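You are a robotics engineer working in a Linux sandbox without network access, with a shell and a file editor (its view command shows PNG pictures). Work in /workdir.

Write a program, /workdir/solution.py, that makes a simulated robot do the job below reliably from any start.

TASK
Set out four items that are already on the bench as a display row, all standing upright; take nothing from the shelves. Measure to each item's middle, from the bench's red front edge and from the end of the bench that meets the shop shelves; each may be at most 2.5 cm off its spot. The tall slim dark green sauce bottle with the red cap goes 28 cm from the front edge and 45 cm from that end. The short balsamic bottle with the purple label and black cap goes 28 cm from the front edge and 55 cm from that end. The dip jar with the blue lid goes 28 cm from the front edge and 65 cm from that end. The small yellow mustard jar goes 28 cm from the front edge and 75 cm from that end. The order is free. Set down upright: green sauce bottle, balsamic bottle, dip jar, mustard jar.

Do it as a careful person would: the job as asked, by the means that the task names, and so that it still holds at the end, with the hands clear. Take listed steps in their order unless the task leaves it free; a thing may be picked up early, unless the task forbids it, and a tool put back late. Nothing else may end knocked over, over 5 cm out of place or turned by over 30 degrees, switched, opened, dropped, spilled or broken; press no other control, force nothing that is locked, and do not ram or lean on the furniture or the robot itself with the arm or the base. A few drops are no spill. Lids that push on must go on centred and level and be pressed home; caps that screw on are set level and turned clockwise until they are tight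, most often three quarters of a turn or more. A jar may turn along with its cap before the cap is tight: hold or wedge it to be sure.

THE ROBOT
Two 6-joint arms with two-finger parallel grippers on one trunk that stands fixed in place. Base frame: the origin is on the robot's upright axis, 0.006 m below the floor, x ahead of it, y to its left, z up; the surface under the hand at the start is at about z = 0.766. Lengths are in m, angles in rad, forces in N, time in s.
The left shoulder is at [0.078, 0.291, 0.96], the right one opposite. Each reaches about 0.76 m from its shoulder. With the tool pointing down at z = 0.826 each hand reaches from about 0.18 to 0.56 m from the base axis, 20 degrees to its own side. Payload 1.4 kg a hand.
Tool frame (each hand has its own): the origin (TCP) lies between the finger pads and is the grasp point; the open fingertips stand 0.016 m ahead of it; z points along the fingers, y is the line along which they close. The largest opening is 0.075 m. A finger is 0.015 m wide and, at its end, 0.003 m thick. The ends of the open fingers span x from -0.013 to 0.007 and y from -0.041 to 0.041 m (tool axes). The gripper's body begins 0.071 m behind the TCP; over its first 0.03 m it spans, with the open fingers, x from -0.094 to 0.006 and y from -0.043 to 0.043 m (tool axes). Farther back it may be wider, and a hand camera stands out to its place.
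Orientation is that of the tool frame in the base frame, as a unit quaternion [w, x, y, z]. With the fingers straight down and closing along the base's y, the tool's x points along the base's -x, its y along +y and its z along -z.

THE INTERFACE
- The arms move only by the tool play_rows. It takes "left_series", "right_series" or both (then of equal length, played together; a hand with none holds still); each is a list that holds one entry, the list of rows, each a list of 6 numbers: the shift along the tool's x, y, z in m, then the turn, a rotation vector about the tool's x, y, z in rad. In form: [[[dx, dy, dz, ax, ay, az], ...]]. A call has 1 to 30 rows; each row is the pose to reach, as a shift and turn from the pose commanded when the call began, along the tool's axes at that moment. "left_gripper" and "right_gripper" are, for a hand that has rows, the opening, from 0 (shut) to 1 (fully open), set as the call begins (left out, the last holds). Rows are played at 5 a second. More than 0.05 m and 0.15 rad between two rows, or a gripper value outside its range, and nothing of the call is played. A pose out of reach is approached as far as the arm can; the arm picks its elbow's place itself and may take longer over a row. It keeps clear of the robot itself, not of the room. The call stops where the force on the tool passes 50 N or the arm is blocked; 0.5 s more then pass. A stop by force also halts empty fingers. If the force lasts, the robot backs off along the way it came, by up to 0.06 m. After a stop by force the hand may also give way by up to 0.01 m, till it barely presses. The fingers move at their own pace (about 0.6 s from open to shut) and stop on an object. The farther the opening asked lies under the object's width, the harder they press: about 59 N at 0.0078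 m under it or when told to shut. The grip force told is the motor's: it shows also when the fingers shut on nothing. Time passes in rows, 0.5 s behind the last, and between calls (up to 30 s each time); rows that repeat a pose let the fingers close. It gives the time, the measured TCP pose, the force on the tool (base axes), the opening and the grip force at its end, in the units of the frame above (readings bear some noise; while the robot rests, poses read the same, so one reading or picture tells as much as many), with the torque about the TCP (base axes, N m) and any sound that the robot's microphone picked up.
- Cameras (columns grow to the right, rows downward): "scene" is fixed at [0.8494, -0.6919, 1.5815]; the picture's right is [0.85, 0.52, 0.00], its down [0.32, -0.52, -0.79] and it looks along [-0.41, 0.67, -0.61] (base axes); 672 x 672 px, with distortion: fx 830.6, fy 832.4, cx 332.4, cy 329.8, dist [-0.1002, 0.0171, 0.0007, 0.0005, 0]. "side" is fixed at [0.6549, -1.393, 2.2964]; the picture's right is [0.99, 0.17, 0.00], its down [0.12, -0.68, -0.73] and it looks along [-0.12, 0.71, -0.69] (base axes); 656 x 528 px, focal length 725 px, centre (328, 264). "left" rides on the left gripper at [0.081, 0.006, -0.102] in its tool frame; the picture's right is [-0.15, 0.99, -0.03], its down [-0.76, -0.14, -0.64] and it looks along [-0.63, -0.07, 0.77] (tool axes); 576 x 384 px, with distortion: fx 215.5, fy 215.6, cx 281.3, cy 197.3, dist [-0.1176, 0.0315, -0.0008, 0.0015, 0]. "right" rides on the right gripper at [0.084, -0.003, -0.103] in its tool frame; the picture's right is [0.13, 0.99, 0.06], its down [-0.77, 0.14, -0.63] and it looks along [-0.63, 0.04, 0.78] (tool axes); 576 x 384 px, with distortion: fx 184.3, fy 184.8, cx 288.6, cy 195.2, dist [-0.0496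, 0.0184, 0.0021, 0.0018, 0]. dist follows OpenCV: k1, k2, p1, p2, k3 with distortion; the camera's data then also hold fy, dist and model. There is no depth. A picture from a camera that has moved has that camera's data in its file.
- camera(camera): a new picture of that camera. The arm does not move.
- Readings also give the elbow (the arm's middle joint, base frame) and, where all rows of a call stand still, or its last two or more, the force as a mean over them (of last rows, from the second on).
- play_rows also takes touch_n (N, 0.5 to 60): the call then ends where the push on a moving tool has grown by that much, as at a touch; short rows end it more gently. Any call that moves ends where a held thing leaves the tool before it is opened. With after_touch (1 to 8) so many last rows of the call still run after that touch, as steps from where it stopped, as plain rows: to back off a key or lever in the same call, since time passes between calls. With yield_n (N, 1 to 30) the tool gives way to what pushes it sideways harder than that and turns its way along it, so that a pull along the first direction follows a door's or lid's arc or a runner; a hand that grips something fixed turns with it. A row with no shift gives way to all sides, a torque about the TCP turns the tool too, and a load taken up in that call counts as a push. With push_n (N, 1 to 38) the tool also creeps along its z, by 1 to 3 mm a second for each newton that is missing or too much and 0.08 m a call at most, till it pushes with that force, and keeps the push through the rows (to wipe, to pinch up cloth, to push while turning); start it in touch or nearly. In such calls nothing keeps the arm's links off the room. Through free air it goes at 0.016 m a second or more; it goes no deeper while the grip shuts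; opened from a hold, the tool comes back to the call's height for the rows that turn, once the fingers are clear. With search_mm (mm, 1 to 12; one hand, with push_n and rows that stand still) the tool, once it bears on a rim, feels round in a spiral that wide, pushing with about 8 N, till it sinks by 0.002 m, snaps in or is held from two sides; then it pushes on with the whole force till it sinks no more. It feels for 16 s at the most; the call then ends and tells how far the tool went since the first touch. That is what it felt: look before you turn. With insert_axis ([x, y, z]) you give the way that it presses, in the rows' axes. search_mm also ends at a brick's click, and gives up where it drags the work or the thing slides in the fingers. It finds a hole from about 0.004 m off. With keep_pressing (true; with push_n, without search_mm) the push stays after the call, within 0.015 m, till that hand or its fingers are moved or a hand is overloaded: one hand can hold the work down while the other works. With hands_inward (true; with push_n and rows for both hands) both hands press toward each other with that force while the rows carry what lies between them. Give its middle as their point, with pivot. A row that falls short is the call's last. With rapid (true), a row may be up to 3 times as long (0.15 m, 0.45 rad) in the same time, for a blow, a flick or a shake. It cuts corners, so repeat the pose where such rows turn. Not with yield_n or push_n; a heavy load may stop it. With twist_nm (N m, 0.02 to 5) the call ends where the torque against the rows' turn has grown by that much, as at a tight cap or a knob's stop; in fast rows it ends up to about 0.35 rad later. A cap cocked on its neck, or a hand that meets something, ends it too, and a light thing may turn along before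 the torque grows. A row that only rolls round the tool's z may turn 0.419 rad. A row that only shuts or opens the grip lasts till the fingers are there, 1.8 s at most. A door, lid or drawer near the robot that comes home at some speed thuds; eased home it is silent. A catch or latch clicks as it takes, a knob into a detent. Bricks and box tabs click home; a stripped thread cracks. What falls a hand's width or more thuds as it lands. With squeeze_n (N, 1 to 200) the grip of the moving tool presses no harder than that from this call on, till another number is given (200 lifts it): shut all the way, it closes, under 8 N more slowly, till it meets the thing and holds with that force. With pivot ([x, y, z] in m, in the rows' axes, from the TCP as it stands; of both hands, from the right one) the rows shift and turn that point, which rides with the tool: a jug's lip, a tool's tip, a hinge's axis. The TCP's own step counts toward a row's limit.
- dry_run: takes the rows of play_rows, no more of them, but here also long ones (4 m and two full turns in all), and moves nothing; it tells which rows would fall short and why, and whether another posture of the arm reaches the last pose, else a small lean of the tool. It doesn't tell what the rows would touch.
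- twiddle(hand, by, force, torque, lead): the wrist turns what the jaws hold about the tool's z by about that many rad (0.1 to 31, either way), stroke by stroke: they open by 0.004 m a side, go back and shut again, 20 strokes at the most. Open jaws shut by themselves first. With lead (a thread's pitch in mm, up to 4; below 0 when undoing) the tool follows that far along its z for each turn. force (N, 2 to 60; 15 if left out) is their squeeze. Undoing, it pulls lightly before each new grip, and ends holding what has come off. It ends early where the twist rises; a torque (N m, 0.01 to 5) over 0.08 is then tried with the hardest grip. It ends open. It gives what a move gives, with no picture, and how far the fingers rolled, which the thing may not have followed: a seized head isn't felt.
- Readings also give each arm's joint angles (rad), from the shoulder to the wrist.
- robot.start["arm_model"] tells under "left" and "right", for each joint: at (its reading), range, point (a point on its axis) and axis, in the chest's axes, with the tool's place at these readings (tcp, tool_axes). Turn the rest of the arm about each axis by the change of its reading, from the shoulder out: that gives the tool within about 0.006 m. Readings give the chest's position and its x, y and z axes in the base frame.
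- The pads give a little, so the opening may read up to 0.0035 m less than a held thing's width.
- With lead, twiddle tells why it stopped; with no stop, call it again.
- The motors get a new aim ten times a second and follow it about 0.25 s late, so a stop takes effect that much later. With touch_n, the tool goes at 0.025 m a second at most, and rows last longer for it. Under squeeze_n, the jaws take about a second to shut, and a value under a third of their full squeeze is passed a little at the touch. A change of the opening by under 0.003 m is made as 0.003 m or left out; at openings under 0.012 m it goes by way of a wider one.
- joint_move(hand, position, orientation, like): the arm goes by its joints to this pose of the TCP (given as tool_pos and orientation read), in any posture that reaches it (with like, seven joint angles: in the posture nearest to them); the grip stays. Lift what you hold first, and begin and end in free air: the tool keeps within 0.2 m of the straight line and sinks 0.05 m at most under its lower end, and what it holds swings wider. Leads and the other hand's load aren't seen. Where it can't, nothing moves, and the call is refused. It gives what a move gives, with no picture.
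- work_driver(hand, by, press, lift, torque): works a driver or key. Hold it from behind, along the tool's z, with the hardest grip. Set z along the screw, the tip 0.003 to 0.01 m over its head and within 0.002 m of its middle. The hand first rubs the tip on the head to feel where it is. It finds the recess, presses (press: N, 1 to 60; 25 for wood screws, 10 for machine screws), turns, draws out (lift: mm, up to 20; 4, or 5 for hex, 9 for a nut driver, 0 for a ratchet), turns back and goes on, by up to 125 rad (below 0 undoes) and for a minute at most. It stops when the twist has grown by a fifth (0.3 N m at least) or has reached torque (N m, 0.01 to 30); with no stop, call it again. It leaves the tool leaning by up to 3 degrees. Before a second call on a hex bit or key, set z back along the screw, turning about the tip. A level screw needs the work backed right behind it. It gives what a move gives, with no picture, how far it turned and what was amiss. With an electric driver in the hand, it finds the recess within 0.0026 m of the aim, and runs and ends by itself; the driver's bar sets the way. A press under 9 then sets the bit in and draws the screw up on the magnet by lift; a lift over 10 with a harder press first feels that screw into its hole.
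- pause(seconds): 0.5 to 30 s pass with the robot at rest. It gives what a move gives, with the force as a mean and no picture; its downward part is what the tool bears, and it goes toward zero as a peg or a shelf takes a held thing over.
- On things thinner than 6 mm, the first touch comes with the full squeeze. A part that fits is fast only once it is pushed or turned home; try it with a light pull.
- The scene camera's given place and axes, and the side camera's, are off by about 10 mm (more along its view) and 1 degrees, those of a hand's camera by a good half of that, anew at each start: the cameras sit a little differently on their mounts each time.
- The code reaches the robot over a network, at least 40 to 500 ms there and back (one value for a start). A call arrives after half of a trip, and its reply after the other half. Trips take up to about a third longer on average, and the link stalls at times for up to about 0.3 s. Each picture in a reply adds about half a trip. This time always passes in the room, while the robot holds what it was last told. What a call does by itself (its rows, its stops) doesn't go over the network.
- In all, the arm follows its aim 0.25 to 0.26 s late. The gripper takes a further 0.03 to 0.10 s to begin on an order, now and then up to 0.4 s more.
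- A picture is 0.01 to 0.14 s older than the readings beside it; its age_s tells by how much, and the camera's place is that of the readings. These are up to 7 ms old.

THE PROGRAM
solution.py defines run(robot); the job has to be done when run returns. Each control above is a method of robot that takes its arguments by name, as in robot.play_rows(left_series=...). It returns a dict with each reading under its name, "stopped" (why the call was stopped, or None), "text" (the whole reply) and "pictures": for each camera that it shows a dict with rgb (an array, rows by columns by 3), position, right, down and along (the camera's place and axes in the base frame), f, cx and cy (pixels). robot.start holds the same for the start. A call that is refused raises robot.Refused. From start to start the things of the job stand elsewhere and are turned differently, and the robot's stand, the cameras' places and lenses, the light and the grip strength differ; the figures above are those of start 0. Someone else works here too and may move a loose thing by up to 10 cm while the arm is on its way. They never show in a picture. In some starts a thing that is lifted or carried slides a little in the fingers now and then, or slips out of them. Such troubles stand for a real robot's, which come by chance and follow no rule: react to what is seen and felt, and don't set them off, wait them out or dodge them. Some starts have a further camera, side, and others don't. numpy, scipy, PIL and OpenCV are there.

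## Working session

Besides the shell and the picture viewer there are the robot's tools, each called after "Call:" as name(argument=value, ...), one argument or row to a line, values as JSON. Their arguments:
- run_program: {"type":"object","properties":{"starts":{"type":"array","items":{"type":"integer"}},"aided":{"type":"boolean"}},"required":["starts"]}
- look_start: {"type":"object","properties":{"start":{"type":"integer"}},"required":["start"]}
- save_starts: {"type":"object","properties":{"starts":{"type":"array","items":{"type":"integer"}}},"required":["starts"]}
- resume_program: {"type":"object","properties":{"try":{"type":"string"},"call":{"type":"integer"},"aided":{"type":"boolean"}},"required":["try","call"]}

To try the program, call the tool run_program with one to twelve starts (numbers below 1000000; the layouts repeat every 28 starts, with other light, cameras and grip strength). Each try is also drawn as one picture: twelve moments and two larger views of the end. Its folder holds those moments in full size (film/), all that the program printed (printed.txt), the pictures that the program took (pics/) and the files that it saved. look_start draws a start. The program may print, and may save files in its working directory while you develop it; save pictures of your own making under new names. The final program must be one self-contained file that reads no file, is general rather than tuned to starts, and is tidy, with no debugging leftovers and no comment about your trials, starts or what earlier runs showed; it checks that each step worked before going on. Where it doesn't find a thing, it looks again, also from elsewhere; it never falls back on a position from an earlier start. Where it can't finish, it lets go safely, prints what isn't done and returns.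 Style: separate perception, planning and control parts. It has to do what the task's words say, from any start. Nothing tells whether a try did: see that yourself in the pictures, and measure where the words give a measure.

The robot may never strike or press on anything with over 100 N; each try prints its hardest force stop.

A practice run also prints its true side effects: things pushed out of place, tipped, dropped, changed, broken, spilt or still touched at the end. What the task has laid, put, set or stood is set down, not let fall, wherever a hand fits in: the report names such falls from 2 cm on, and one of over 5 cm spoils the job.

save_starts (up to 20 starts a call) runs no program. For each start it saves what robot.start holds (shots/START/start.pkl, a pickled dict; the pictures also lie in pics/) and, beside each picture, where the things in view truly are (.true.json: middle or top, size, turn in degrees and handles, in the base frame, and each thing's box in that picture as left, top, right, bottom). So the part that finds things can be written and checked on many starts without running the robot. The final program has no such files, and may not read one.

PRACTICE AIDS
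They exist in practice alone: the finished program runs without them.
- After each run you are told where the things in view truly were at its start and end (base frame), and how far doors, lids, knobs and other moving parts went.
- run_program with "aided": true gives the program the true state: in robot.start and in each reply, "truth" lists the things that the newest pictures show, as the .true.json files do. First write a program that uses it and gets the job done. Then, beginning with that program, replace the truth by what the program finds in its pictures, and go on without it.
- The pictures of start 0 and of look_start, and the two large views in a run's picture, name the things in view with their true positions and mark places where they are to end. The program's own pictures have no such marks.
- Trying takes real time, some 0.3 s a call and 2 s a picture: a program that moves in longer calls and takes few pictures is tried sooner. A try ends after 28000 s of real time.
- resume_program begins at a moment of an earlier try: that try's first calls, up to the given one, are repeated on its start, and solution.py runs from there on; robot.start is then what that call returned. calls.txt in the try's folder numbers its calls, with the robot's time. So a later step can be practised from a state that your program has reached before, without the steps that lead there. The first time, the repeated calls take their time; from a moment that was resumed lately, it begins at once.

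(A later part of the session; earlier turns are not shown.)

Call:
run_program(
  starts=[1000,1001,1002,1003,1004,1005,1006,1007,1008,1009],
)

```text
start 1000: the program ran to its end; ended at 226 s after 125 calls; force stops 0; side effects: none; picture: runs/012_start1000/film.png
truly, at the start (base frame, m): green chilli sauce bottle middle [0.331, 0.037, 0.867], turned 12.0 degrees; balsamic bottle middle [0.37, 0.149, 0.836], turned -169.0 degrees; burger dip jar middle [0.313, -0.205, 0.82], turned 73.0 degrees; mustard jar middle [0.337, -0.089, 0.811], turned 68.0 degrees; green chilli sauce cap middle [0.331, 0.037, 0.958], turned 12.0 degrees; balsamic cap middle [0.37, 0.149, 0.895], turned -169.0 degrees; mustard lid middle [0.337, -0.089, 0.85], turned 68.0 degrees; burger dip lid middle [0.313, -0.205, 0.864], turned 73.0 degrees; tasting dish middle [0.461, -0.366, 0.785], turned -117.0 degrees; rubber stamp middle [0.61, -0.153, 0.809], turned -66.0 degrees; ink pad middle [0.609, -0.329, 0.778], turned -77.0 degrees
truly, at the end (base frame, m): green chilli sauce bottle middle [0.506, 0.137, 0.867], turned 55.0 degrees; stocking bench top [0.705, -0.235, 0.77], turned -97.0 degrees; balsamic bottle middle [0.499, 0.039, 0.836], turned 177.0 degrees; burger dip jar middle [0.489, -0.063, 0.82], turned 63.0 degrees; mustard jar middle [0.476, -0.153, 0.811], turned 50.0 degrees; tasting dish middle [0.461, -0.366, 0.785], turned -117.0 degrees; mustard lid middle [0.476, -0.153, 0.85], turned 50.0 degrees; tasting dish middle [0.44, -0.535, 0.785], turned -38.0 degrees; burger dip lid middle [0.489, -0.063, 0.864], turned 63.0 degrees; ink pad middle [0.609, -0.329, 0.778], turned -77.0 degrees; green chilli sauce cap middle [0.506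, 0.137, 0.958], turned 55.0 degrees; sponge middle [0.451, -0.643, 0.786]; rubber stamp middle [0.61, -0.153, 0.809], turned -66.0 degrees; paper cup middle [0.572, -0.637, 0.826], turned -97.0 degrees
truly, parts that move: clear key slides from 0 (shut) to 3 (open) mm: -0 at the start, -0 to -0 on the way, -0 at the end; print key slides from 0 (shut) to 3 (open) mm: -0 at the start, -0 to -0 on the way, -0 at the end; label printer hood turns from 0 (shut) to 100 (open) degrees: -0 at the start, -0 to -0 on the way, -0 at the end; power switch slides from 0 (shut) to 10 (open) mm: 10 at the start, 10 to 10 on the way, 10 at the end
Done: the green sauce bottle stands 0.3 cm from its spot.
Done: the balsamic bottle stands 0.8 cm from its spot.
Done: the dip jar stands 1.0 cm from its spot.
Done: the mustard jar stands 1.1 cm from its spot.

start 1001: the program ran to its end; ended at 338 s after 182 calls; force stops 0; side effects: none; picture: runs/012_start1001/film.png
truly, at the start (base frame, m): green chilli sauce bottle middle [0.369, 0.033, 0.86], turned 91.0 degrees; stocking bench top [0.737, -0.195, 0.763], turned -93.0 degrees; balsamic bottle middle [0.35, 0.163, 0.83], turned -110.0 degrees; burger dip jar middle [0.386, -0.189, 0.813], turned -69.0 degrees; mustard jar middle [0.347, -0.102, 0.805], turned -18.0 degrees; balsamic cap middle [0.35, 0.163, 0.889], turned -110.0 degrees; green chilli sauce cap middle [0.369, 0.033, 0.951], turned 91.0 degrees; burger dip lid middle [0.386, -0.189, 0.858], turned -69.0 degrees; mustard lid middle [0.347, -0.102, 0.843], turned -18.0 degrees; tasting dish middle [0.501, -0.359, 0.778], turned -106.0 degrees; rubber stamp middle [0.67, -0.113, 0.802], turned -90.0 degrees; ink pad middle [0.639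, -0.301, 0.771], turned -48.0 degrees; tasting dish middle [0.457, -0.493, 0.778], turned -131.0 degrees
truly, at the end (base frame, m): green chilli sauce bottle middle [0.514, 0.165, 0.86], turned 77.0 degrees; stocking bench top [0.737, -0.195, 0.763], turned -93.0 degrees; balsamic bottle middle [0.505, 0.076, 0.83], turned -129.0 degrees; burger dip jar middle [0.505, -0.04, 0.813], turned -88.0 degrees; mustard jar middle [0.496, -0.127, 0.805], turned -22.0 degrees; tasting dish middle [0.501, -0.359, 0.778], turned -106.0 degrees; tasting dish middle [0.457, -0.493, 0.778], turned -131.0 degrees; mustard lid middle [0.496, -0.127, 0.843], turned -22.0 degrees; green chilli sauce cap middle [0.514, 0.165, 0.951], turned 77.0 degrees; burger dip lid middle [0.505, -0.04, 0.858], turned -88.0 degrees; ink pad middle [0.639, -0.301, 0.771], turned -48.0 degrees; sponge middle [0.508, -0.617, 0.78]; teaspoon middle [0.672, -0.439, 0.77], turned -136.0 degrees
truly, parts that move: power switch slides from 0 (shut) to 10 (open) mm: 10 at the start, 10 to 10 on the way, 10 at the end; clear key slides from 0 (shut) to 3 (open) mm: -0 at the start, -0 to -0 on the way, -0 at the end; print key slides from 0 (shut) to 3 (open) mm: -0 at the start, -0 to -0 on the way, -0 at the end; label printer hood turns from 0 (shut) to 100 (open) degrees: -0 at the start, -0 to -0 on the way, -0 at the end
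Looking again, since the right hand fell short (stopped in row 3 (right hand): the held thing left the tool; the commanded pose is now the measured one).
Done: the green sauce bottle stands 0.2 cm from its spot.
Done: the balsamic bottle stands 1.1 cm from its spot.
Done: the dip jar stands 0.8 cm from its spot.
Done: the mustard jar stands 0.7 cm from its spot.

start 1002: the program ran to its end; ended at 286 s after 155 calls; force stops 0; side effects: none; picture: runs/012_start1002/film.png
truly, at the start (base frame, m): green chilli sauce bottle middle [0.352, 0.068, 0.853], turned 33.0 degrees; stocking bench top [0.738, -0.183, 0.756], turned -92.0 degrees; balsamic bottle middle [0.38, 0.142, 0.822], turned 130.0 degrees; burger dip jar middle [0.34, -0.222, 0.806], turned -83.0 degrees; mustard jar middle [0.379, -0.071, 0.797], turned -147.0 degrees; green chilli sauce cap middle [0.352, 0.068, 0.944], turned 33.0 degrees; balsamic cap middle [0.38, 0.142, 0.881], turned 130.0 degrees; burger dip lid middle [0.34, -0.222, 0.85], turned -83.0 degrees; mustard lid middle [0.379, -0.071, 0.836], turned -147.0 degrees; ink pad middle [0.62, -0.285, 0.764], turned -100.0 degrees; tasting dish middle [0.559, -0.397, 0.771], turned -51.0 degrees; rubber stamp middle [0.679, -0.093, 0.795], turned -72.0 degrees; tasting dish middle [0.498, -0.482, 0.771], turned -132.0 degrees
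truly, at the end (base frame, m): green chilli sauce bottle middle [0.509, 0.172, 0.853], turned 55.0 degrees; stocking bench top [0.738, -0.183, 0.756], turned -92.0 degrees; balsamic bottle middle [0.507, 0.081, 0.822], turned 146.0 degrees; burger dip jar middle [0.498, -0.025, 0.806], turned -87.0 degrees; mustard jar middle [0.492, -0.123, 0.797], turned -151.0 degrees; tasting dish middle [0.498, -0.482, 0.771], turned -132.0 degrees; mustard lid middle [0.492, -0.123, 0.836], turned -151.0 degrees; tasting dish middle [0.559, -0.397, 0.771], turned -51.0 degrees; green chilli sauce cap middle [0.509, 0.172, 0.944], turned 55.0 degrees; ink pad middle [0.62, -0.285, 0.764], turned -100.0 degrees; sponge middle [0.517, -0.611, 0.772]; burger dip lid middle [0.498, -0.025, 0.85], turned -87.0 degrees
truly, parts that move: power switch slides from 0 (shut) to 10 (open) mm: 10 at the start, 10 to 10 on the way, 10 at the end; print key slides from 0 (shut) to 3 (open) mm: -0 at the start, -0 to -0 on the way, -0 at the end; clear key slides from 0 (shut) to 3 (open) mm: -0 at the start, -0 to -0 on the way, -0 at the end; label printer hood turns from 0 (shut) to 100 (open) degrees: -0 at the start, -0 to -0 on the way, -0 at the end; left stock cupboard door turns from 0 (shut) to 108 (open) degrees: 0 at the start, 0 to 0 on the way, 0 at the end
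Done: the green sauce bottle stands 0.4 cm from its spot.
Done: the balsamic bottle stands 1.0 cm from its spot.
Done: the dip jar stands 0.1 cm from its spot.
Done: the mustard jar stands 0.5 cm from its spot.

start 1003: the program ran to its end; ended at 239 s after 126 calls; force stops 0; side effects: none; picture: runs/012_start1003/film.png
truly, at the start (base frame, m): green chilli sauce bottle middle [0.415, 0.099, 0.847], turned 152.0 degrees; stocking bench top [0.766, -0.162, 0.75], turned -96.0 degrees; balsamic bottle middle [0.426, 0.186, 0.816], turned -175.0 degrees; burger dip jar middle [0.388, -0.141, 0.8], turned -127.0 degrees; mustard jar middle [0.423, -0.024, 0.791], turned 160.0 degrees; balsamic cap middle [0.426, 0.186, 0.875], turned -175.0 degrees; green chilli sauce cap middle [0.415, 0.099, 0.938], turned 152.0 degrees; burger dip lid middle [0.388, -0.141, 0.844], turned -127.0 degrees; mustard lid middle [0.423, -0.024, 0.83], turned 160.0 degrees; tasting dish middle [0.528, -0.305, 0.765], turned -70.0 degrees; rubber stamp middle [0.635, -0.123, 0.789], turned -58.0 degrees; ink pad middle [0.682, -0.25, 0.758], turned -96.0 degrees
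truly, at the end (base frame, m): green chilli sauce bottle middle [0.56, 0.203, 0.847], turned 172.0 degrees; stocking bench top [0.766, -0.162, 0.75], turned -96.0 degrees; balsamic bottle middle [0.552, 0.11, 0.816], turned 179.0 degrees; burger dip jar middle [0.542, 0.007, 0.8], turned -104.0 degrees; mustard jar middle [0.527, -0.082, 0.791], turned 167.0 degrees; tasting dish middle [0.528, -0.305, 0.765], turned -70.0 degrees; tasting dish middle [0.548, -0.467, 0.765], turned -145.0 degrees; green chilli sauce cap middle [0.56, 0.203, 0.938], turned 172.0 degrees; sponge middle [0.519, -0.575, 0.766]; mustard lid middle [0.527, -0.082, 0.83], turned 167.0 degrees; teaspoon middle [0.642, -0.393, 0.757], turned -31.0 degrees; balsamic cap middle [0.552, 0.11, 0.875], turned 179.0 degrees
truly, parts that move: left stock cupboard door turns from 0 (shut) to 108 (open) degrees: 0 at the start, 0 to 0 on the way, 0 at the end; clear key slides from 0 (shut) to 3 (open) mm: -0 at the start, -0 to -0 on the way, -0 at the end; power switch slides from 0 (shut) to 10 (open) mm: 10 at the start, 10 to 10 on the way, 10 at the end; print key slides from 0 (shut) to 3 (open) mm: -0 at the start, -0 to -0 on the way, -0 at the end; top drawer slides from 0 (shut) to 645 (open) mm: 0 at the start, 0 to 0 on the way, 0 at the end; second drawer slides from 0 (shut) to 645 (open) mm: 0 at the start, 0 to 0 on the way, 0 at the end
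Done: the green sauce bottle stands 0.8 cm from its spot.
Done: the balsamic bottle stands 0.6 cm from its spot.
Done: the dip jar stands 0.8 cm from its spot.
Done: the mustard jar stands 0.5 cm from its spot.

start 1004: the program ran to its end; ended at 260 s after 152 calls; force stops 0; side effects: none; picture: runs/012_start1004/film.png
truly, at the start (base frame, m): green chilli sauce bottle middle [0.331, 0.079, 0.863], turned 159.0 degrees; stocking bench top [0.757, -0.101, 0.766], turned -84.0 degrees; balsamic bottle middle [0.333, 0.259, 0.833], turned -175.0 degrees; burger dip jar middle [0.384, -0.143, 0.816], turned -1.0 degrees; mustard jar middle [0.365, -0.04, 0.808], turned 151.0 degrees; balsamic cap middle [0.333, 0.259, 0.892], turned -175.0 degrees; burger dip lid middle [0.384, -0.143, 0.861], turned -1.0 degrees; green chilli sauce cap middle [0.331, 0.079, 0.954], turned 159.0 degrees; mustard lid middle [0.365, -0.04, 0.846], turned 151.0 degrees; tasting dish middle [0.536, -0.289, 0.781], turned -105.0 degrees; rubber stamp middle [0.663, -0.04, 0.805], turned -92.0 degrees; ink pad middle [0.684, -0.231, 0.774], turned -113.0 degrees; power switch middle [0.718, 0.131, 0.806], slid to 0.01 (shut 0.0, open 0.01)
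truly, at the end (base frame, m): green chilli sauce bottle middle [0.486, 0.22, 0.863], turned -142.0 degrees; stocking bench top [0.757, -0.101, 0.766], turned -84.0 degrees; balsamic bottle middle [0.5, 0.123, 0.833], turned -159.0 degrees; burger dip jar middle [0.504, 0.022, 0.816], turned 12.0 degrees; mustard jar middle [0.507, -0.07, 0.808], turned 158.0 degrees; green chilli sauce cap middle [0.486, 0.22, 0.954], turned -142.0 degrees; tasting dish middle [0.536, -0.289, 0.781], turned -105.0 degrees; tasting dish middle [0.557, -0.436, 0.781], turned -77.0 degrees; mustard lid middle [0.507, -0.07, 0.846], turned 158.0 degrees; balsamic cap middle [0.5, 0.123, 0.892], turned -159.0 degrees; sponge middle [0.595, -0.554, 0.783]; mayonnaise lid middle [0.576, 0.783, 0.913], turned -97.0 degrees; top drawer middle [0.524, 0.374, 0.662], slid to 0.0 (shut 0.0, open 0.645)
truly, parts that move: power switch slides from 0 (shut) to 10 (open) mm: 10 at the start, 10 to 10 on the way, 10 at the end; top drawer slides from 0 (shut) to 645 (open) mm: 0 at the start, 0 to 0 on the way, 0 at the end; second drawer slides from 0 (shut) to 645 (open) mm: 0 at the start, 0 to 0 on the way, 0 at the end; print key slides from 0 (shut) to 3 (open) mm: -0 at the start, -0 to -0 on the way, -0 at the end; clear key slides from 0 (shut) to 3 (open) mm: -0 at the start, -0 to -0 on the way, -0 at the end
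Done: the green sauce bottle stands 0.7 cm from its spot.
Done: the balsamic bottle stands 1.1 cm from its spot.
Done: the dip jar stands 0.5 cm from its spot.
Done: the mustard jar stands 0.6 cm from its spot.

start 1005: the program ran to its end; ended at 354 s after 188 calls; force stops 0; side effects: none; picture: runs/012_start1005/film.png
truly, at the start (base frame, m): green chilli sauce bottle middle [0.415, 0.086, 0.853], turned 151.0 degrees; stocking bench top [0.776, -0.187, 0.756], turned -94.0 degrees; balsamic bottle middle [0.455, 0.184, 0.823], turned -101.0 degrees; burger dip jar middle [0.42, -0.182, 0.806], turned -163.0 degrees; mustard jar middle [0.412, -0.058, 0.798], turned 11.0 degrees; burger dip lid middle [0.42, -0.182, 0.851], turned -163.0 degrees; mustard lid middle [0.412, -0.058, 0.836], turned 11.0 degrees; green chilli sauce cap middle [0.415, 0.086, 0.944], turned 151.0 degrees; balsamic cap middle [0.455, 0.184, 0.882], turned -101.0 degrees; tasting dish middle [0.511, -0.388, 0.771], turned -63.0 degrees; ink pad middle [0.658, -0.277, 0.764], turned -100.0 degrees
truly, at the end (base frame, m): green chilli sauce bottle middle [0.569, 0.177, 0.853], turned -159.0 degrees; stocking bench top [0.776, -0.187, 0.756], turned -94.0 degrees; balsamic bottle middle [0.556, 0.075, 0.823], turned -119.0 degrees; burger dip jar middle [0.545, -0.028, 0.806], turned -141.0 degrees; mustard jar middle [0.544, -0.116, 0.798], turned 27.0 degrees; tasting dish middle [0.511, -0.388, 0.771], turned -63.0 degrees; tasting dish middle [0.542, -0.501, 0.771], turned -118.0 degrees; green chilli sauce cap middle [0.569, 0.177, 0.944], turned -159.0 degrees; mustard lid middle [0.544, -0.116, 0.836], turned 27.0 degrees; sponge middle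 [0.543, -0.607, 0.773]; ink pad middle [0.658, -0.277, 0.764], turned -100.0 degrees; burger dip lid middle [0.545, -0.028, 0.851], turned -141.0 degrees; teaspoon middle [0.632, -0.466, 0.763], turned -59.0 degrees
truly, parts that move: left stock cupboard door turns from 0 (shut) to 108 (open) degrees: 0 at the start, 0 to 0 on the way, 0 at the end; clear key slides from 0 (shut) to 3 (open) mm: -0 at the start, -0 to -0 on the way, -0 at the end; power switch slides from 0 (shut) to 10 (open) mm: 10 at the start, 10 to 10 on the way, 10 at the end; print key slides from 0 (shut) to 3 (open) mm: -0 at the start, -0 to -0 on the way, -0 at the end; label printer hood turns from 0 (shut) to 100 (open) degrees: -0 at the start, -0 to -0 on the way, -0 at the end; top drawer slides from 0 (shut) to 645 (open) mm: 0 at the start, 0 to 0 on the way, 0 at the end; second drawer slides from 0 (shut) to 645 (open) mm: 0 at the start, 0 to 0 on the way, 0 at the end
Done: the green sauce bottle stands 1.5 cm from its spot.
Done: the balsamic bottle stands 0.8 cm from its spot.
Done: the dip jar stands 0.8 cm from its spot.
Done: the mustard jar stands 1.0 cm from its spot.

start 1006: the program ran to its end; ended at 248 s after 128 calls; force stops 0; side effects: none; picture: runs/012_start1006/film.png
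truly, at the start (base frame, m): green chilli sauce bottle middle [0.396, 0.087, 0.862], turned 107.0 degrees; balsamic bottle middle [0.41, 0.263, 0.832], turned -4.0 degrees; burger dip jar middle [0.468, -0.157, 0.815], turned 119.0 degrees; mustard jar middle [0.442, -0.015, 0.807], turned 129.0 degrees; balsamic cap middle [0.41, 0.263, 0.891], turned -4.0 degrees; green chilli sauce cap middle [0.396, 0.087, 0.953], turned 107.0 degrees; mustard lid middle [0.442, -0.015, 0.845], turned 129.0 degrees; burger dip lid middle [0.468, -0.157, 0.86], turned 119.0 degrees; tasting dish middle [0.568, -0.298, 0.78], turned -125.0 degrees
truly, at the end (base frame, m): green chilli sauce bottle middle [0.572, 0.227, 0.862], turned 131.0 degrees; stocking bench top [0.811, -0.115, 0.765], turned -89.0 degrees; balsamic bottle middle [0.572, 0.136, 0.832], turned -26.0 degrees; burger dip jar middle [0.566, 0.027, 0.815], turned 146.0 degrees; mustard jar middle [0.565, -0.062, 0.807], turned 147.0 degrees; green chilli sauce cap middle [0.572, 0.227, 0.953], turned 131.0 degrees; tasting dish middle [0.568, -0.298, 0.78], turned -125.0 degrees; tasting dish middle [0.575, -0.443, 0.78], turned -34.0 degrees; mustard lid middle [0.565, -0.062, 0.845], turned 147.0 degrees; sponge middle [0.611, -0.552, 0.782]; balsamic cap middle [0.572, 0.136, 0.891], turned -26.0 degrees
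truly, parts that move: top drawer slides from 0 (shut) to 645 (open) mm: 0 at the start, 0 to 0 on the way, 0 at the end; second drawer slides from 0 (shut) to 645 (open) mm: 0 at the start, 0 to 0 on the way, 0 at the end; power switch slides from 0 (shut) to 10 (open) mm: 10 at the start, 10 to 10 on the way, 10 at the end; label printer hood turns from 0 (shut) to 100 (open) degrees: -0 at the start, -0 to -0 on the way, -0 at the end; clear key slides from 0 (shut) to 3 (open) mm: -0 at the start, -0 to -0 on the way, -0 at the end; left stock cupboard door turns from 0 (shut) to 108 (open) degrees: 0 at the start, 0 to 0 on the way, 0 at the end; print key slides from 0 (shut) to 3 (open) mm: -0 at the start, -0 to -0 on the way, -0 at the end; check scale tare button slides from 0 (shut) to 2 (open) mm: -0 at the start, -0 to -0 on the way, -0 at the end
Done: the green sauce bottle stands 1.1 cm from its spot.
Done: the balsamic bottle stands 1.1 cm from its spot.
Done: the dip jar stands 0.4 cm from its spot.
Done: the mustard jar stands 0.7 cm from its spot.

start 1007: the program ran to its end; ended at 287 s after 164 calls; force stops 0; side effects: none; picture: runs/012_start1007/film.png
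truly, at the start (base frame, m): green chilli sauce bottle middle [0.398, 0.133, 0.85], turned -116.0 degrees; stocking bench top [0.734, -0.195, 0.753], turned -96.0 degrees; balsamic bottle middle [0.395, 0.23, 0.82], turned -117.0 degrees; burger dip jar middle [0.404, -0.179, 0.803], turned -13.0 degrees; mustard jar middle [0.388, -0.053, 0.795], turned -48.0 degrees; green chilli sauce cap middle [0.398, 0.133, 0.941], turned -116.0 degrees; balsamic cap middle [0.395, 0.23, 0.879], turned -117.0 degrees; burger dip lid middle [0.404, -0.179, 0.848], turned -13.0 degrees; mustard lid middle [0.388, -0.053, 0.833], turned -48.0 degrees; tasting dish middle [0.448, -0.368, 0.768], turned -65.0 degrees; rubber stamp middle [0.625, -0.136, 0.792], turned -145.0 degrees; ink pad middle [0.63, -0.305, 0.761], turned -117.0 degrees
truly, at the end (base frame, m): green chilli sauce bottle middle [0.529, 0.181, 0.85], turned -153.0 degrees; stocking bench top [0.734, -0.195, 0.753], turned -96.0 degrees; balsamic bottle middle [0.518, 0.092, 0.82], turned -124.0 degrees; burger dip jar middle [0.516, -0.02, 0.803], turned 13.0 degrees; mustard jar middle [0.501, -0.11, 0.795], turned -42.0 degrees; tasting dish middle [0.448, -0.368, 0.768], turned -65.0 degrees; green chilli sauce cap middle [0.529, 0.181, 0.941], turned -153.0 degrees; mustard lid middle [0.501, -0.11, 0.833], turned -42.0 degrees; tasting dish middle [0.553, -0.484, 0.768], turned -134.0 degrees; sponge middle [0.481, -0.604, 0.769]; ink pad middle [0.63, -0.305, 0.761], turned -117.0 degrees; balsamic cap middle [0.518, 0.092, 0.879], turned -124.0 degrees; burger dip lid middle [0.516, -0.02, 0.848], turned 13.0 degrees; paper cup middle [0.603, -0.597, 0.809], turned -96.0 degrees
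truly, parts that move: power switch slides from 0 (shut) to 10 (open) mm: 10 at the start, 10 to 10 on the way, 10 at the end; print key slides from 0 (shut) to 3 (open) mm: -0 at the start, -0 to -0 on the way, -0 at the end; clear key slides from 0 (shut) to 3 (open) mm: -0 at the start, -0 to -0 on the way, -0 at the end; label printer hood turns from 0 (shut) to 100 (open) degrees: -0 at the start, -0 to -0 on the way, -0 at the end
Done: the green sauce bottle stands 0.2 cm from its spot.
Done: the balsamic bottle stands 1.2 cm from its spot.
Done: the dip jar stands 1.0 cm from its spot.
Done: the mustard jar stands 0.9 cm from its spot.

start 1008: the program ran to its end; ended at 264 s after 158 calls; force stops 0; side effects: none; picture: runs/012_start1008/film.png
truly, at the start (base frame, m): green chilli sauce bottle middle [0.412, 0.072, 0.863], turned -72.0 degrees; stocking bench top [0.769, -0.176, 0.766], turned -94.0 degrees; balsamic bottle middle [0.403, 0.243, 0.832], turned -102.0 degrees; burger dip jar middle [0.403, -0.167, 0.816], turned -30.0 degrees; mustard jar middle [0.41, -0.045, 0.807], turned -123.0 degrees; green chilli sauce cap middle [0.412, 0.072, 0.954], turned -72.0 degrees; burger dip lid middle [0.403, -0.167, 0.86], turned -30.0 degrees; mustard lid middle [0.41, -0.045, 0.846], turned -123.0 degrees; balsamic cap middle [0.403, 0.243, 0.891], turned -102.0 degrees; tasting dish middle [0.541, -0.331, 0.781], turned -125.0 degrees; ink pad middle [0.677, -0.239, 0.774], turned -72.0 degrees; rubber stamp middle [0.692, -0.102, 0.805], turned -133.0 degrees
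truly, at the end (base frame, m): green chilli sauce bottle middle [0.55, 0.185, 0.863], turned -63.0 degrees; stocking bench top [0.769, -0.176, 0.766], turned -94.0 degrees; balsamic bottle middle [0.549, 0.096, 0.832], turned -156.0 degrees; burger dip jar middle [0.537, -0.013, 0.816], turned 1.0 degrees; mustard jar middle [0.533, -0.108, 0.807], turned -144.0 degrees; tasting dish middle [0.541, -0.331, 0.781], turned -125.0 degrees; green chilli sauce cap middle [0.55, 0.185, 0.954], turned -63.0 degrees; tasting dish middle [0.566, -0.469, 0.781], turned -64.0 degrees; mustard lid middle [0.533, -0.108, 0.846], turned -144.0 degrees; sponge middle [0.536, -0.597, 0.782]
truly, parts that move: left stock cupboard door turns from 0 (shut) to 108 (open) degrees: 0 at the start, 0 to 0 on the way, 0 at the end; clear key slides from 0 (shut) to 3 (open) mm: -0 at the start, -0 to -0 on the way, -0 at the end; power switch slides from 0 (shut) to 10 (open) mm: 10 at the start, 10 to 10 on the way, 10 at the end; print key slides from 0 (shut) to 3 (open) mm: -0 at the start, -0 to -0 on the way, -0 at the end; label printer hood turns from 0 (shut) to 100 (open) degrees: -0 at the start, -0 to -0 on the way, -0 at the end; top drawer slides from 0 (shut) to 645 (open) mm: 0 at the start, 0 to 0 on the way, 0 at the end; second drawer slides from 0 (shut) to 645 (open) mm: 0 at the start, 0 to 0 on the way, 0 at the end
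Done: the green sauce bottle stands 0.5 cm from its spot.
Done: the balsamic bottle stands 1.2 cm from its spot.
Done: the dip jar stands 0.4 cm from its spot.
Done: the mustard jar stands 0.7 cm from its spot.

start 1009: the program ran to its end; ended at 320 s after 187 calls; force stops 0; side effects: none; picture: runs/012_start1009/film.png
truly, at the start (base frame, m): green chilli sauce bottle middle [0.364, 0.128, 0.858], turned 44.0 degrees; stocking bench top [0.758, -0.178, 0.761], turned -91.0 degrees; balsamic bottle middle [0.384, 0.199, 0.827], turned -3.0 degrees; burger dip jar middle [0.372, -0.194, 0.811], turned 14.0 degrees; mustard jar middle [0.409, -0.087, 0.802], turned 67.0 degrees; burger dip lid middle [0.372, -0.194, 0.855], turned 14.0 degrees; mustard lid middle [0.409, -0.087, 0.841], turned 67.0 degrees; green chilli sauce cap middle [0.364, 0.128, 0.949], turned 44.0 degrees; balsamic cap middle [0.384, 0.198, 0.886], turned -3.0 degrees; tasting dish middle [0.491, -0.376, 0.776], turned -70.0 degrees; rubber stamp middle [0.659, -0.128, 0.8], turned -130.0 degrees; ink pad middle [0.668, -0.254, 0.769], turned -92.0 degrees
truly, at the end (base frame, m): green chilli sauce bottle middle [0.528, 0.169, 0.858], turned 24.0 degrees; stocking bench top [0.758, -0.178, 0.761], turned -91.0 degrees; balsamic bottle middle [0.52, 0.083, 0.827], turned -30.0 degrees; burger dip jar middle [0.519, -0.026, 0.811], turned 40.0 degrees; mustard jar middle [0.52, -0.125, 0.802], turned 76.0 degrees; tasting dish middle [0.491, -0.376, 0.776], turned -70.0 degrees; mustard lid middle [0.52, -0.125, 0.841], turned 76.0 degrees; green chilli sauce cap middle [0.528, 0.169, 0.949], turned 24.0 degrees; tasting dish middle [0.606, -0.465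, 0.776], turned -77.0 degrees; sponge middle [0.546, -0.61, 0.777]; burger dip lid middle [0.519, -0.026, 0.855], turned 40.0 degrees; ink pad middle [0.668, -0.254, 0.769], turned -92.0 degrees
truly, parts that move: top drawer slides from 0 (shut) to 645 (open) mm: 0 at the start, 0 to 0 on the way, 0 at the end; power switch slides from 0 (shut) to 10 (open) mm: 10 at the start, 10 to 10 on the way, 10 at the end; print key slides from 0 (shut) to 3 (open) mm: -0 at the start, -0 to -0 on the way, -0 at the end; clear key slides from 0 (shut) to 3 (open) mm: -0 at the start, -0 to -0 on the way, -0 at the end; second drawer slides from 0 (shut) to 645 (open) mm: 0 at the start, 0 to 0 on the way, 0 at the end; left stock cupboard door turns from 0 (shut) to 108 (open) degrees: 0 at the start, 0 to 0 on the way, 0 at the end; label printer hood turns from 0 (shut) to 100 (open) degrees: -0 at the start, -0 to -0 on the way, -0 at the end
Done: the green sauce bottle stands 1.0 cm from its spot.
Done: the balsamic bottle stands 1.2 cm from its spot.
Done: the dip jar stands 0.4 cm from its spot.
Done: the mustard jar stands 0.8 cm from its spot.
```

```bash
cd /workdir && ls runs/012_start1000 runs/012_start1000/film | head -40; ls runs/012_start1000/pics | head; grep -h "moved?" runs/012*/trace.txt
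```

```text
runs/012_start1000:
calls.txt
film
film.png
log.pkl
pics
printed.txt
solution.py
trace.txt

runs/012_start1000/film:
00_0s.png
01_21s.png
02_41s.png
03_56s.png
04_74s.png
05_90s.png
06_111s.png
07_129s.png
08_149s.png
09_177s.png
10_202s.png
11_226s.png
000_left.json
000_left.png
000_right.json
000_right.png
000_scene.json
000_scene.png
000_side.json
000_side.png
002_left.json
002_left.png
```

```bash
cd /workdir && cat build.sh && wc -l src/*.py && cat src/a_models.py && cat src/z_debug.py
```

```text
cd /workdir; cat src/[a-d]_*.py src/z_debug.py > sol.py; cp sol.py solution.py
  226 src/a_models.py
  517 src/b_perception.py
  233 src/c_planning.py
  356 src/d_control.py
   66 src/z_debug.py
 1398 total
"""Sets out two bottles and two jars as a display row on the bench.

Models      shapes of the items, the bench and the arms
Perception  finds bench and items and corrects the cameras' poses
Planning    chooses order, hand, grip and ways that keep clear of all else
Control     moves the arms and checks each step
"""
import itertools
import re
from collections import Counter
from dataclasses import dataclass

import cv2
import numpy as np
from scipy.ndimage import map_coordinates
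from scipy.spatial.transform import Rotation

# ============================================================================
# Models
# ============================================================================

UP = np.array([0.0, 0.0, 1.0])
HANDS = ("left", "right")
FULL_OPENING = 0.075
ROUGH_BENCH_HEIGHT = 0.76
WHITE_BORDER = (0.008, -0.005)    # where the white top is seen to end, from the front edge and from the end


def unit(v):
    return v / (np.linalg.norm(v, axis=-1, keepdims=True) + 1e-12)


def length(v):
    return np.linalg.norm(v, axis=-1)


def turn(rotation_vector):
    return Rotation.from_rotvec(rotation_vector).as_matrix()


def turn_vector(matrix):
    return Rotation.from_matrix(matrix).as_rotvec()


def level(angle):
    """The level unit vector(s) at this angle from the base's x."""
    return np.stack([np.cos(angle), np.sin(angle), np.zeros_like(angle)], -1)


def pose(axes, position):
    """4 x 4 pose(s) from axes (as columns) and position."""
    position = np.asarray(position, float)
    out = np.zeros(np.broadcast_shapes(axes.shape[:-2], position.shape[:-1]) + (4, 4))
    out[..., :3, :3], out[..., :3, 3], out[..., 3, 3] = axes, position, 1.0
    return out


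def raised(poses, height):
    return pose(np.eye(3), height * UP) @ poses


def carry_points(poses, points):
    """Points given in a frame, expressed in the base frame for each of its poses."""
    return points @ np.swapaxes(poses[..., :3, :3], -1, -2) + poses[..., None, :3, 3]


def tool_pose(position, heading, lean):
    """Fingers closing level and leaning from straight down toward a heading."""
    heading, lean = np.broadcast_arrays(np.asarray(heading, float), np.asarray(lean, float))
    z = level(heading) * np.sin(lean)[..., None] - UP * np.cos(lean)[..., None]
    y = level(heading + np.pi / 2)
    return pose(np.stack([np.cross(y, z), y, z], -1), position)


def grid(*axes):
    return np.stack(np.meshgrid(*axes, indexing="ij"), -1).reshape(-1, len(axes))


def around(reach, step):
    count = int(round(reach / step))
    return np.arange(-count, count + 1) * step


@dataclass(frozen=True)
class Item:
    """A body of revolution; heights count from its foot."""
    name: str
    spot: tuple          # from the front edge, from the end at the shelves
    profile: tuple       # (height, radius) from foot to top, without the clear glass
    bands: tuple         # (from height, to height, colour); the last one is the cap
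    rings: tuple         # heights of the label's sharp edges
    grip_zones: tuple    # (from height, to height, width) where the sides are straight; the best first

    @property
    def height(self):
        return self.profile[-1][0]

    @property
    def radius(self):
        return max(radius for _, radius in self.profile)

    def radius_at(self, height):
        return np.interp(height, *np.transpose(self.profile))

    def distance(self, points):
        """Distance to the surface of points given from the foot; negative inside."""
        side = np.hypot(points[..., 0], points[..., 1]) - self.radius_at(points[..., 2])
        over = points[..., 2] - self.height
        return np.where(over > 0, np.hypot(np.maximum(side, 0), over), np.maximum(side, over))


ITEMS = (
    Item("green sauce bottle", (0.28, 0.45),
         ((0.004, 0.017), (0.0139, 0.0197), (0.014, 0.0233), (0.09, 0.0233), (0.0901, 0.0197), (0.122, 0.0195),
          (0.165, 0.0093), (0.1739, 0.0115), (0.174, 0.0145), (0.1977, 0.0145)),
         ((0.03, 0.075, "pale"), (0.09, 0.15, "dark"), (0.18, 0.1977, "red")),
         (0.0842,), ((0.1, 0.116, 0.045), (0.184, 0.186, 0.028))),
    Item("balsamic bottle", (0.28, 0.55),
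         ((0.005, 0.0208), (0.011, 0.0215), (0.092, 0.0215), (0.106, 0.0125),
          (0.1139, 0.013), (0.114, 0.014), (0.1367, 0.014)),
         ((0.012, 0.085, "purple"), (0.098, 0.1367, "dark")),
         (), ((0.07, 0.086, 0.043), (0.121, 0.123, 0.028))),
    Item("dip jar", (0.28, 0.65),
         ((0.005, 0.0285), (0.012, 0.0314), (0.066, 0.0318), (0.08, 0.029),
          (0.0829, 0.029), (0.083, 0.0308), (0.1035, 0.0308)),
         ((0.008, 0.072, "peach"), (0.087, 0.1035, "blue")),
         (0.021, 0.058), ((0.055, 0.067, 0.062),)),
    Item("mustard jar", (0.28, 0.75),
         ((0.002, 0.0235), (0.011, 0.0269), (0.053, 0.0269), (0.067, 0.0222),
          (0.0739, 0.023), (0.074, 0.0249), (0.087, 0.0249)),
         ((0.008, 0.058, "yellow"), (0.075, 0.087, "yellow")),
         (0.0205, 0.0505), ((0.046, 0.052, 0.052),)),
)


@dataclass
class Bench:
    """The white top's front corner at the shelves, and the heading from the front edge inward."""
    corner: np.ndarray
    heading: float

    def point(self, from_front, from_end):
        return (self.corner + np.multiply.outer(from_front, level(self.heading))
                + np.multiply.outer(from_end, level(self.heading - np.pi / 2)))

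    def spot(self, item):
        return self.point(*np.subtract(item.spot, WHITE_BORDER))

    def measures(self, points):
        """Distances from the front edge and from the end."""
        return (points - self.corner) @ level(self.heading - np.array([0, np.pi / 2])).T


def block(near, far, spacing=0.012):
    """Points on the faces of a tapered box; each end is (z, x from, x to, y from, y to)."""
    near, far = np.array(near, float), np.array(far, float)
    sizes = [abs(far[0] - near[0])] + [max(abs(e[k + 1] - e[k]) for e in (near, far)) for k in (1, 3)]
    shares = grid(*[np.linspace(0, 1, int(size / spacing) + 2) for size in sizes])
    shares = shares[((shares == 0) | (shares == 1)).any(1)]
    z, x0, x1, y0, y1 = (near + shares[:, :1] * (far - near)).T
    return np.stack([x0 + shares[:, 1] * (x1 - x0), y0 + shares[:, 2] * (y1 - y0), z], -1)


def hand_shape(opening, camera):
    """The convex parts of a hand in its tool frame; the camera and its stalk come last."""
    gap = opening / 2
    sections = [(0.017, -0.002, 0.006, gap, gap + 0.003), (-0.012, -0.026, 0.006, gap, gap + 0.008),
                (-0.052, -0.054, 0.008, gap, gap + 0.026)]
    root = (-0.094, 0.008, gap, gap + 0.027)
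    finger = [block(*sections[:2]), block(*sections[1:], 0.016), block((-0.052, *root), (-0.068, *root), 0.018)]
    x, y, z = camera
    prisms = [(-0.062, -0.095, -0.094, 0.006, -0.045, 0.045), (-0.095, -0.2, -0.076, -0.012, -0.032, 0.032),
              (z - 0.003, z - 0.02, -0.012, x, y - 0.006, y + 0.006),
              (z + 0.008, z - 0.028, x - 0.01, x + 0.026, y - 0.014, y + 0.014)]
    return (finger + [part * [1, -1, 1] for part in finger]
            + [block((front, *section), (back, *section), 0.025) for front, back, *section in prisms])


class ArmModel:
    """Closed-form postures of an arm: a turning base, three parallel joints and a wrist."""

    LINK_RADIUS = 0.045

    def __init__(self, start, hand):
        model = start["arm_model"][hand]
        chest = pose(np.transpose(start["chest axes"]), start["chest position"])
        points = carry_points(chest, np.array(model["point"]))
        axes = np.array(model["axis"]) @ chest[:3, :3].T
        tool = chest @ pose(np.transpose(model["tool_axes"]), model["tcp"])
        wrist = points[6] + axes[6] * (axes[6] @ (points[5] - points[6]))
        self.base = np.append(points[0, :2], points[1, 2])
        self.shoulder_offset = length(points[1] - self.base)
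        self.wrist_in_tool = (wrist - tool[:3, 3]) @ tool[:3, :3]
        links = np.diff([points[1], points[3], points[4], wrist], axis=0)
        self.links = length(links)
        outward = unit((points[4] - self.base) * [1, 1, 0])
        pitches = np.arctan2(-links[:, 2], links @ outward)
        self.zeros = np.array(model["at"])[[1, 3, 4]] - np.diff(pitches, prepend=0)
        self.ranges = np.array(model["range"])[[1, 3, 4]]

    def heading_to(self, point):
        return np.arctan2(point[..., 1] - self.base[1], point[..., 0] - self.base[0])

    def posture(self, tools):
        """For tool poses: shoulder, elbow, forearm's end, wrist and wrist motor; and the
        angle left to the nearest joint limit, which is negative out of reach."""
        upper, fore, last = self.links
        wrist = tools[..., :3, :3] @ self.wrist_in_tool + tools[..., :3, 3]
        outward = level(self.heading_to(wrist))
        across = np.cross(UP, outward)
        sideways = np.sum(tools[..., :3, 2] * across, -1)
        pointing = unit(tools[..., :3, 2] - sideways[..., None] * across)
        shoulder = self.base + self.shoulder_offset * outward
        end = wrist - last * pointing
        span = length(end - shoulder)
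        slope = np.arctan2(shoulder[..., 2] - end[..., 2], np.sum((end - shoulder) * outward, -1))
        first = slope - np.arccos(np.clip((upper**2 + span**2 - fore**2) / (2 * upper * span), -1, 1))
        bend = np.arccos(np.clip((span**2 - upper**2 - fore**2) / (2 * upper * fore), -1, 1))
        third = np.arctan2(-pointing[..., 2], np.sum(pointing * outward, -1))
        angles = np.stack([first, bend, third - first - bend], -1) + self.zeros
        roll = np.arccos(np.clip(np.sum(tools[..., :3, 1] * across, -1), -1, 1))
        slack = np.minimum(angles - self.ranges[:, 0], self.ranges[:, 1] - angles).min(-1)
        slack = np.min([slack, bend - 0.35, 1.2 - np.abs(np.arcsin(sideways)), 1.5 - roll], 0)
        elbow = shoulder + upper * (np.cos(first)[..., None] * outward - np.sin(first)[..., None] * UP)
        motor = wrist + 0.06 * np.cross(pointing, across)
        return np.stack([shoulder, elbow, end, wrist, motor], -2), slack


# ---- development only ----
import pickle
np.set_printoptions(precision=3, suppress=True, linewidth=220)
NAMES = ['green chilli sauce bottle', 'balsamic bottle', 'burger dip jar', 'mustard jar']
CAPS = ['green chilli sauce cap', 'balsamic cap', 'burger dip lid', 'mustard lid']
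_LINES = []
QUIET = [False]
NO_SIDE = False


def trace(*a):
    if a[0] == 'state':
        a = ('state', a[1].corner, round(np.degrees(a[1].heading), 2), *[f[:2] for f in a[2].values()], 'bench', *[a[1].measures(f) for f in a[2].values()])
    line = ' '.join('%.3f' % x if isinstance(x, (float, np.floating)) else str(x) for x in a)
    _LINES.append(line)
    if not QUIET[0]: print(line)


class _Spy:
    def __init__(self, robot):
        self.r, self.start, self.Refused = robot, robot.start, robot.Refused
        if NO_SIDE:
            self.start = dict(self.start, pictures={k: v for k, v in self.start['pictures'].items() if k != 'side'})
        self.log = [('start', {}, self.start)]
        self.last = {}

    def __getattr__(self, name):
        def call(**kw):
            r = getattr(self.r, name)(**kw)
            keep = dict(r, pictures={c: {k: v for k, v in p.items() if k != 'rgb'} for c, p in r.get('pictures', {}).items()})
            for c, p in r.get('pictures', {}).items():
                keep['pictures'][c]['jpg'] = cv2.imencode('.jpg', p['rgb'], [cv2.IMWRITE_JPEG_QUALITY, 96, cv2.IMWRITE_JPEG_SAMPLING_FACTOR, cv2.IMWRITE_JPEG_SAMPLING_FACTOR_444])[1]
            self.log.append((name, kw, keep))
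            n = len(self.log) - 1
            if name == 'camera':
                trace('#%d' % n, 'camera', kw['camera'])
            else:
                hs = [h for h in HANDS if h + '_series' in kw] or HANDS
                extra = [l for l in r['text'].split('\n') if not l.startswith(('t:', 'left_', 'right_', 'chest', 'left joints', 'right joints'))]
                trace('#%d' % n, 't', r['t'], {k: round(v, 2) for k, v in kw.items() if isinstance(v, (int, float))}, *[x for h in hs for x in (h, len(kw.get(h + '_series', [[]])[0]), r[h + '_tool_pos'], 'F', r.get(h + '_mean force', r[h + '_force']), 'w', str(r[h + '_gripper_width']), str(r[h + '_finger_force']))], 'STOP ' + str(r['stopped']) if r['stopped'] else '', *extra)
            T = {t['name']: t for t in r.get('truth', [])}
            for a, c in zip(NAMES, CAPS):
                if a in T and (T[a]['centre'], T[a]['tilt']) != self.last.get(a):
                    self.last[a] = (T[a]['centre'], T[a]['tilt'])
                    trace('      TRUE', a, T[a]['centre'], 'tilt', T[a]['tilt'], 'foot', T[a]['foot_top_z'][0], 'cap', T.get(c, {}).get('centre'))
            return r
        return call


_run = run


def run(robot):
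    import builtins
    QUIET[0] = True
    spy = _Spy(robot)
    def tee(*a):
        _LINES.append('PRINT ' + ' '.join(map(str, a))); builtins.print(*a)
    globals()['print'] = tee
    try:
        _run(spy)
    finally:
        pickle.dump(spy.log, open('log.pkl', 'wb'))
        open('trace.txt', 'w').write('\n'.join(_LINES) + '\n')
```

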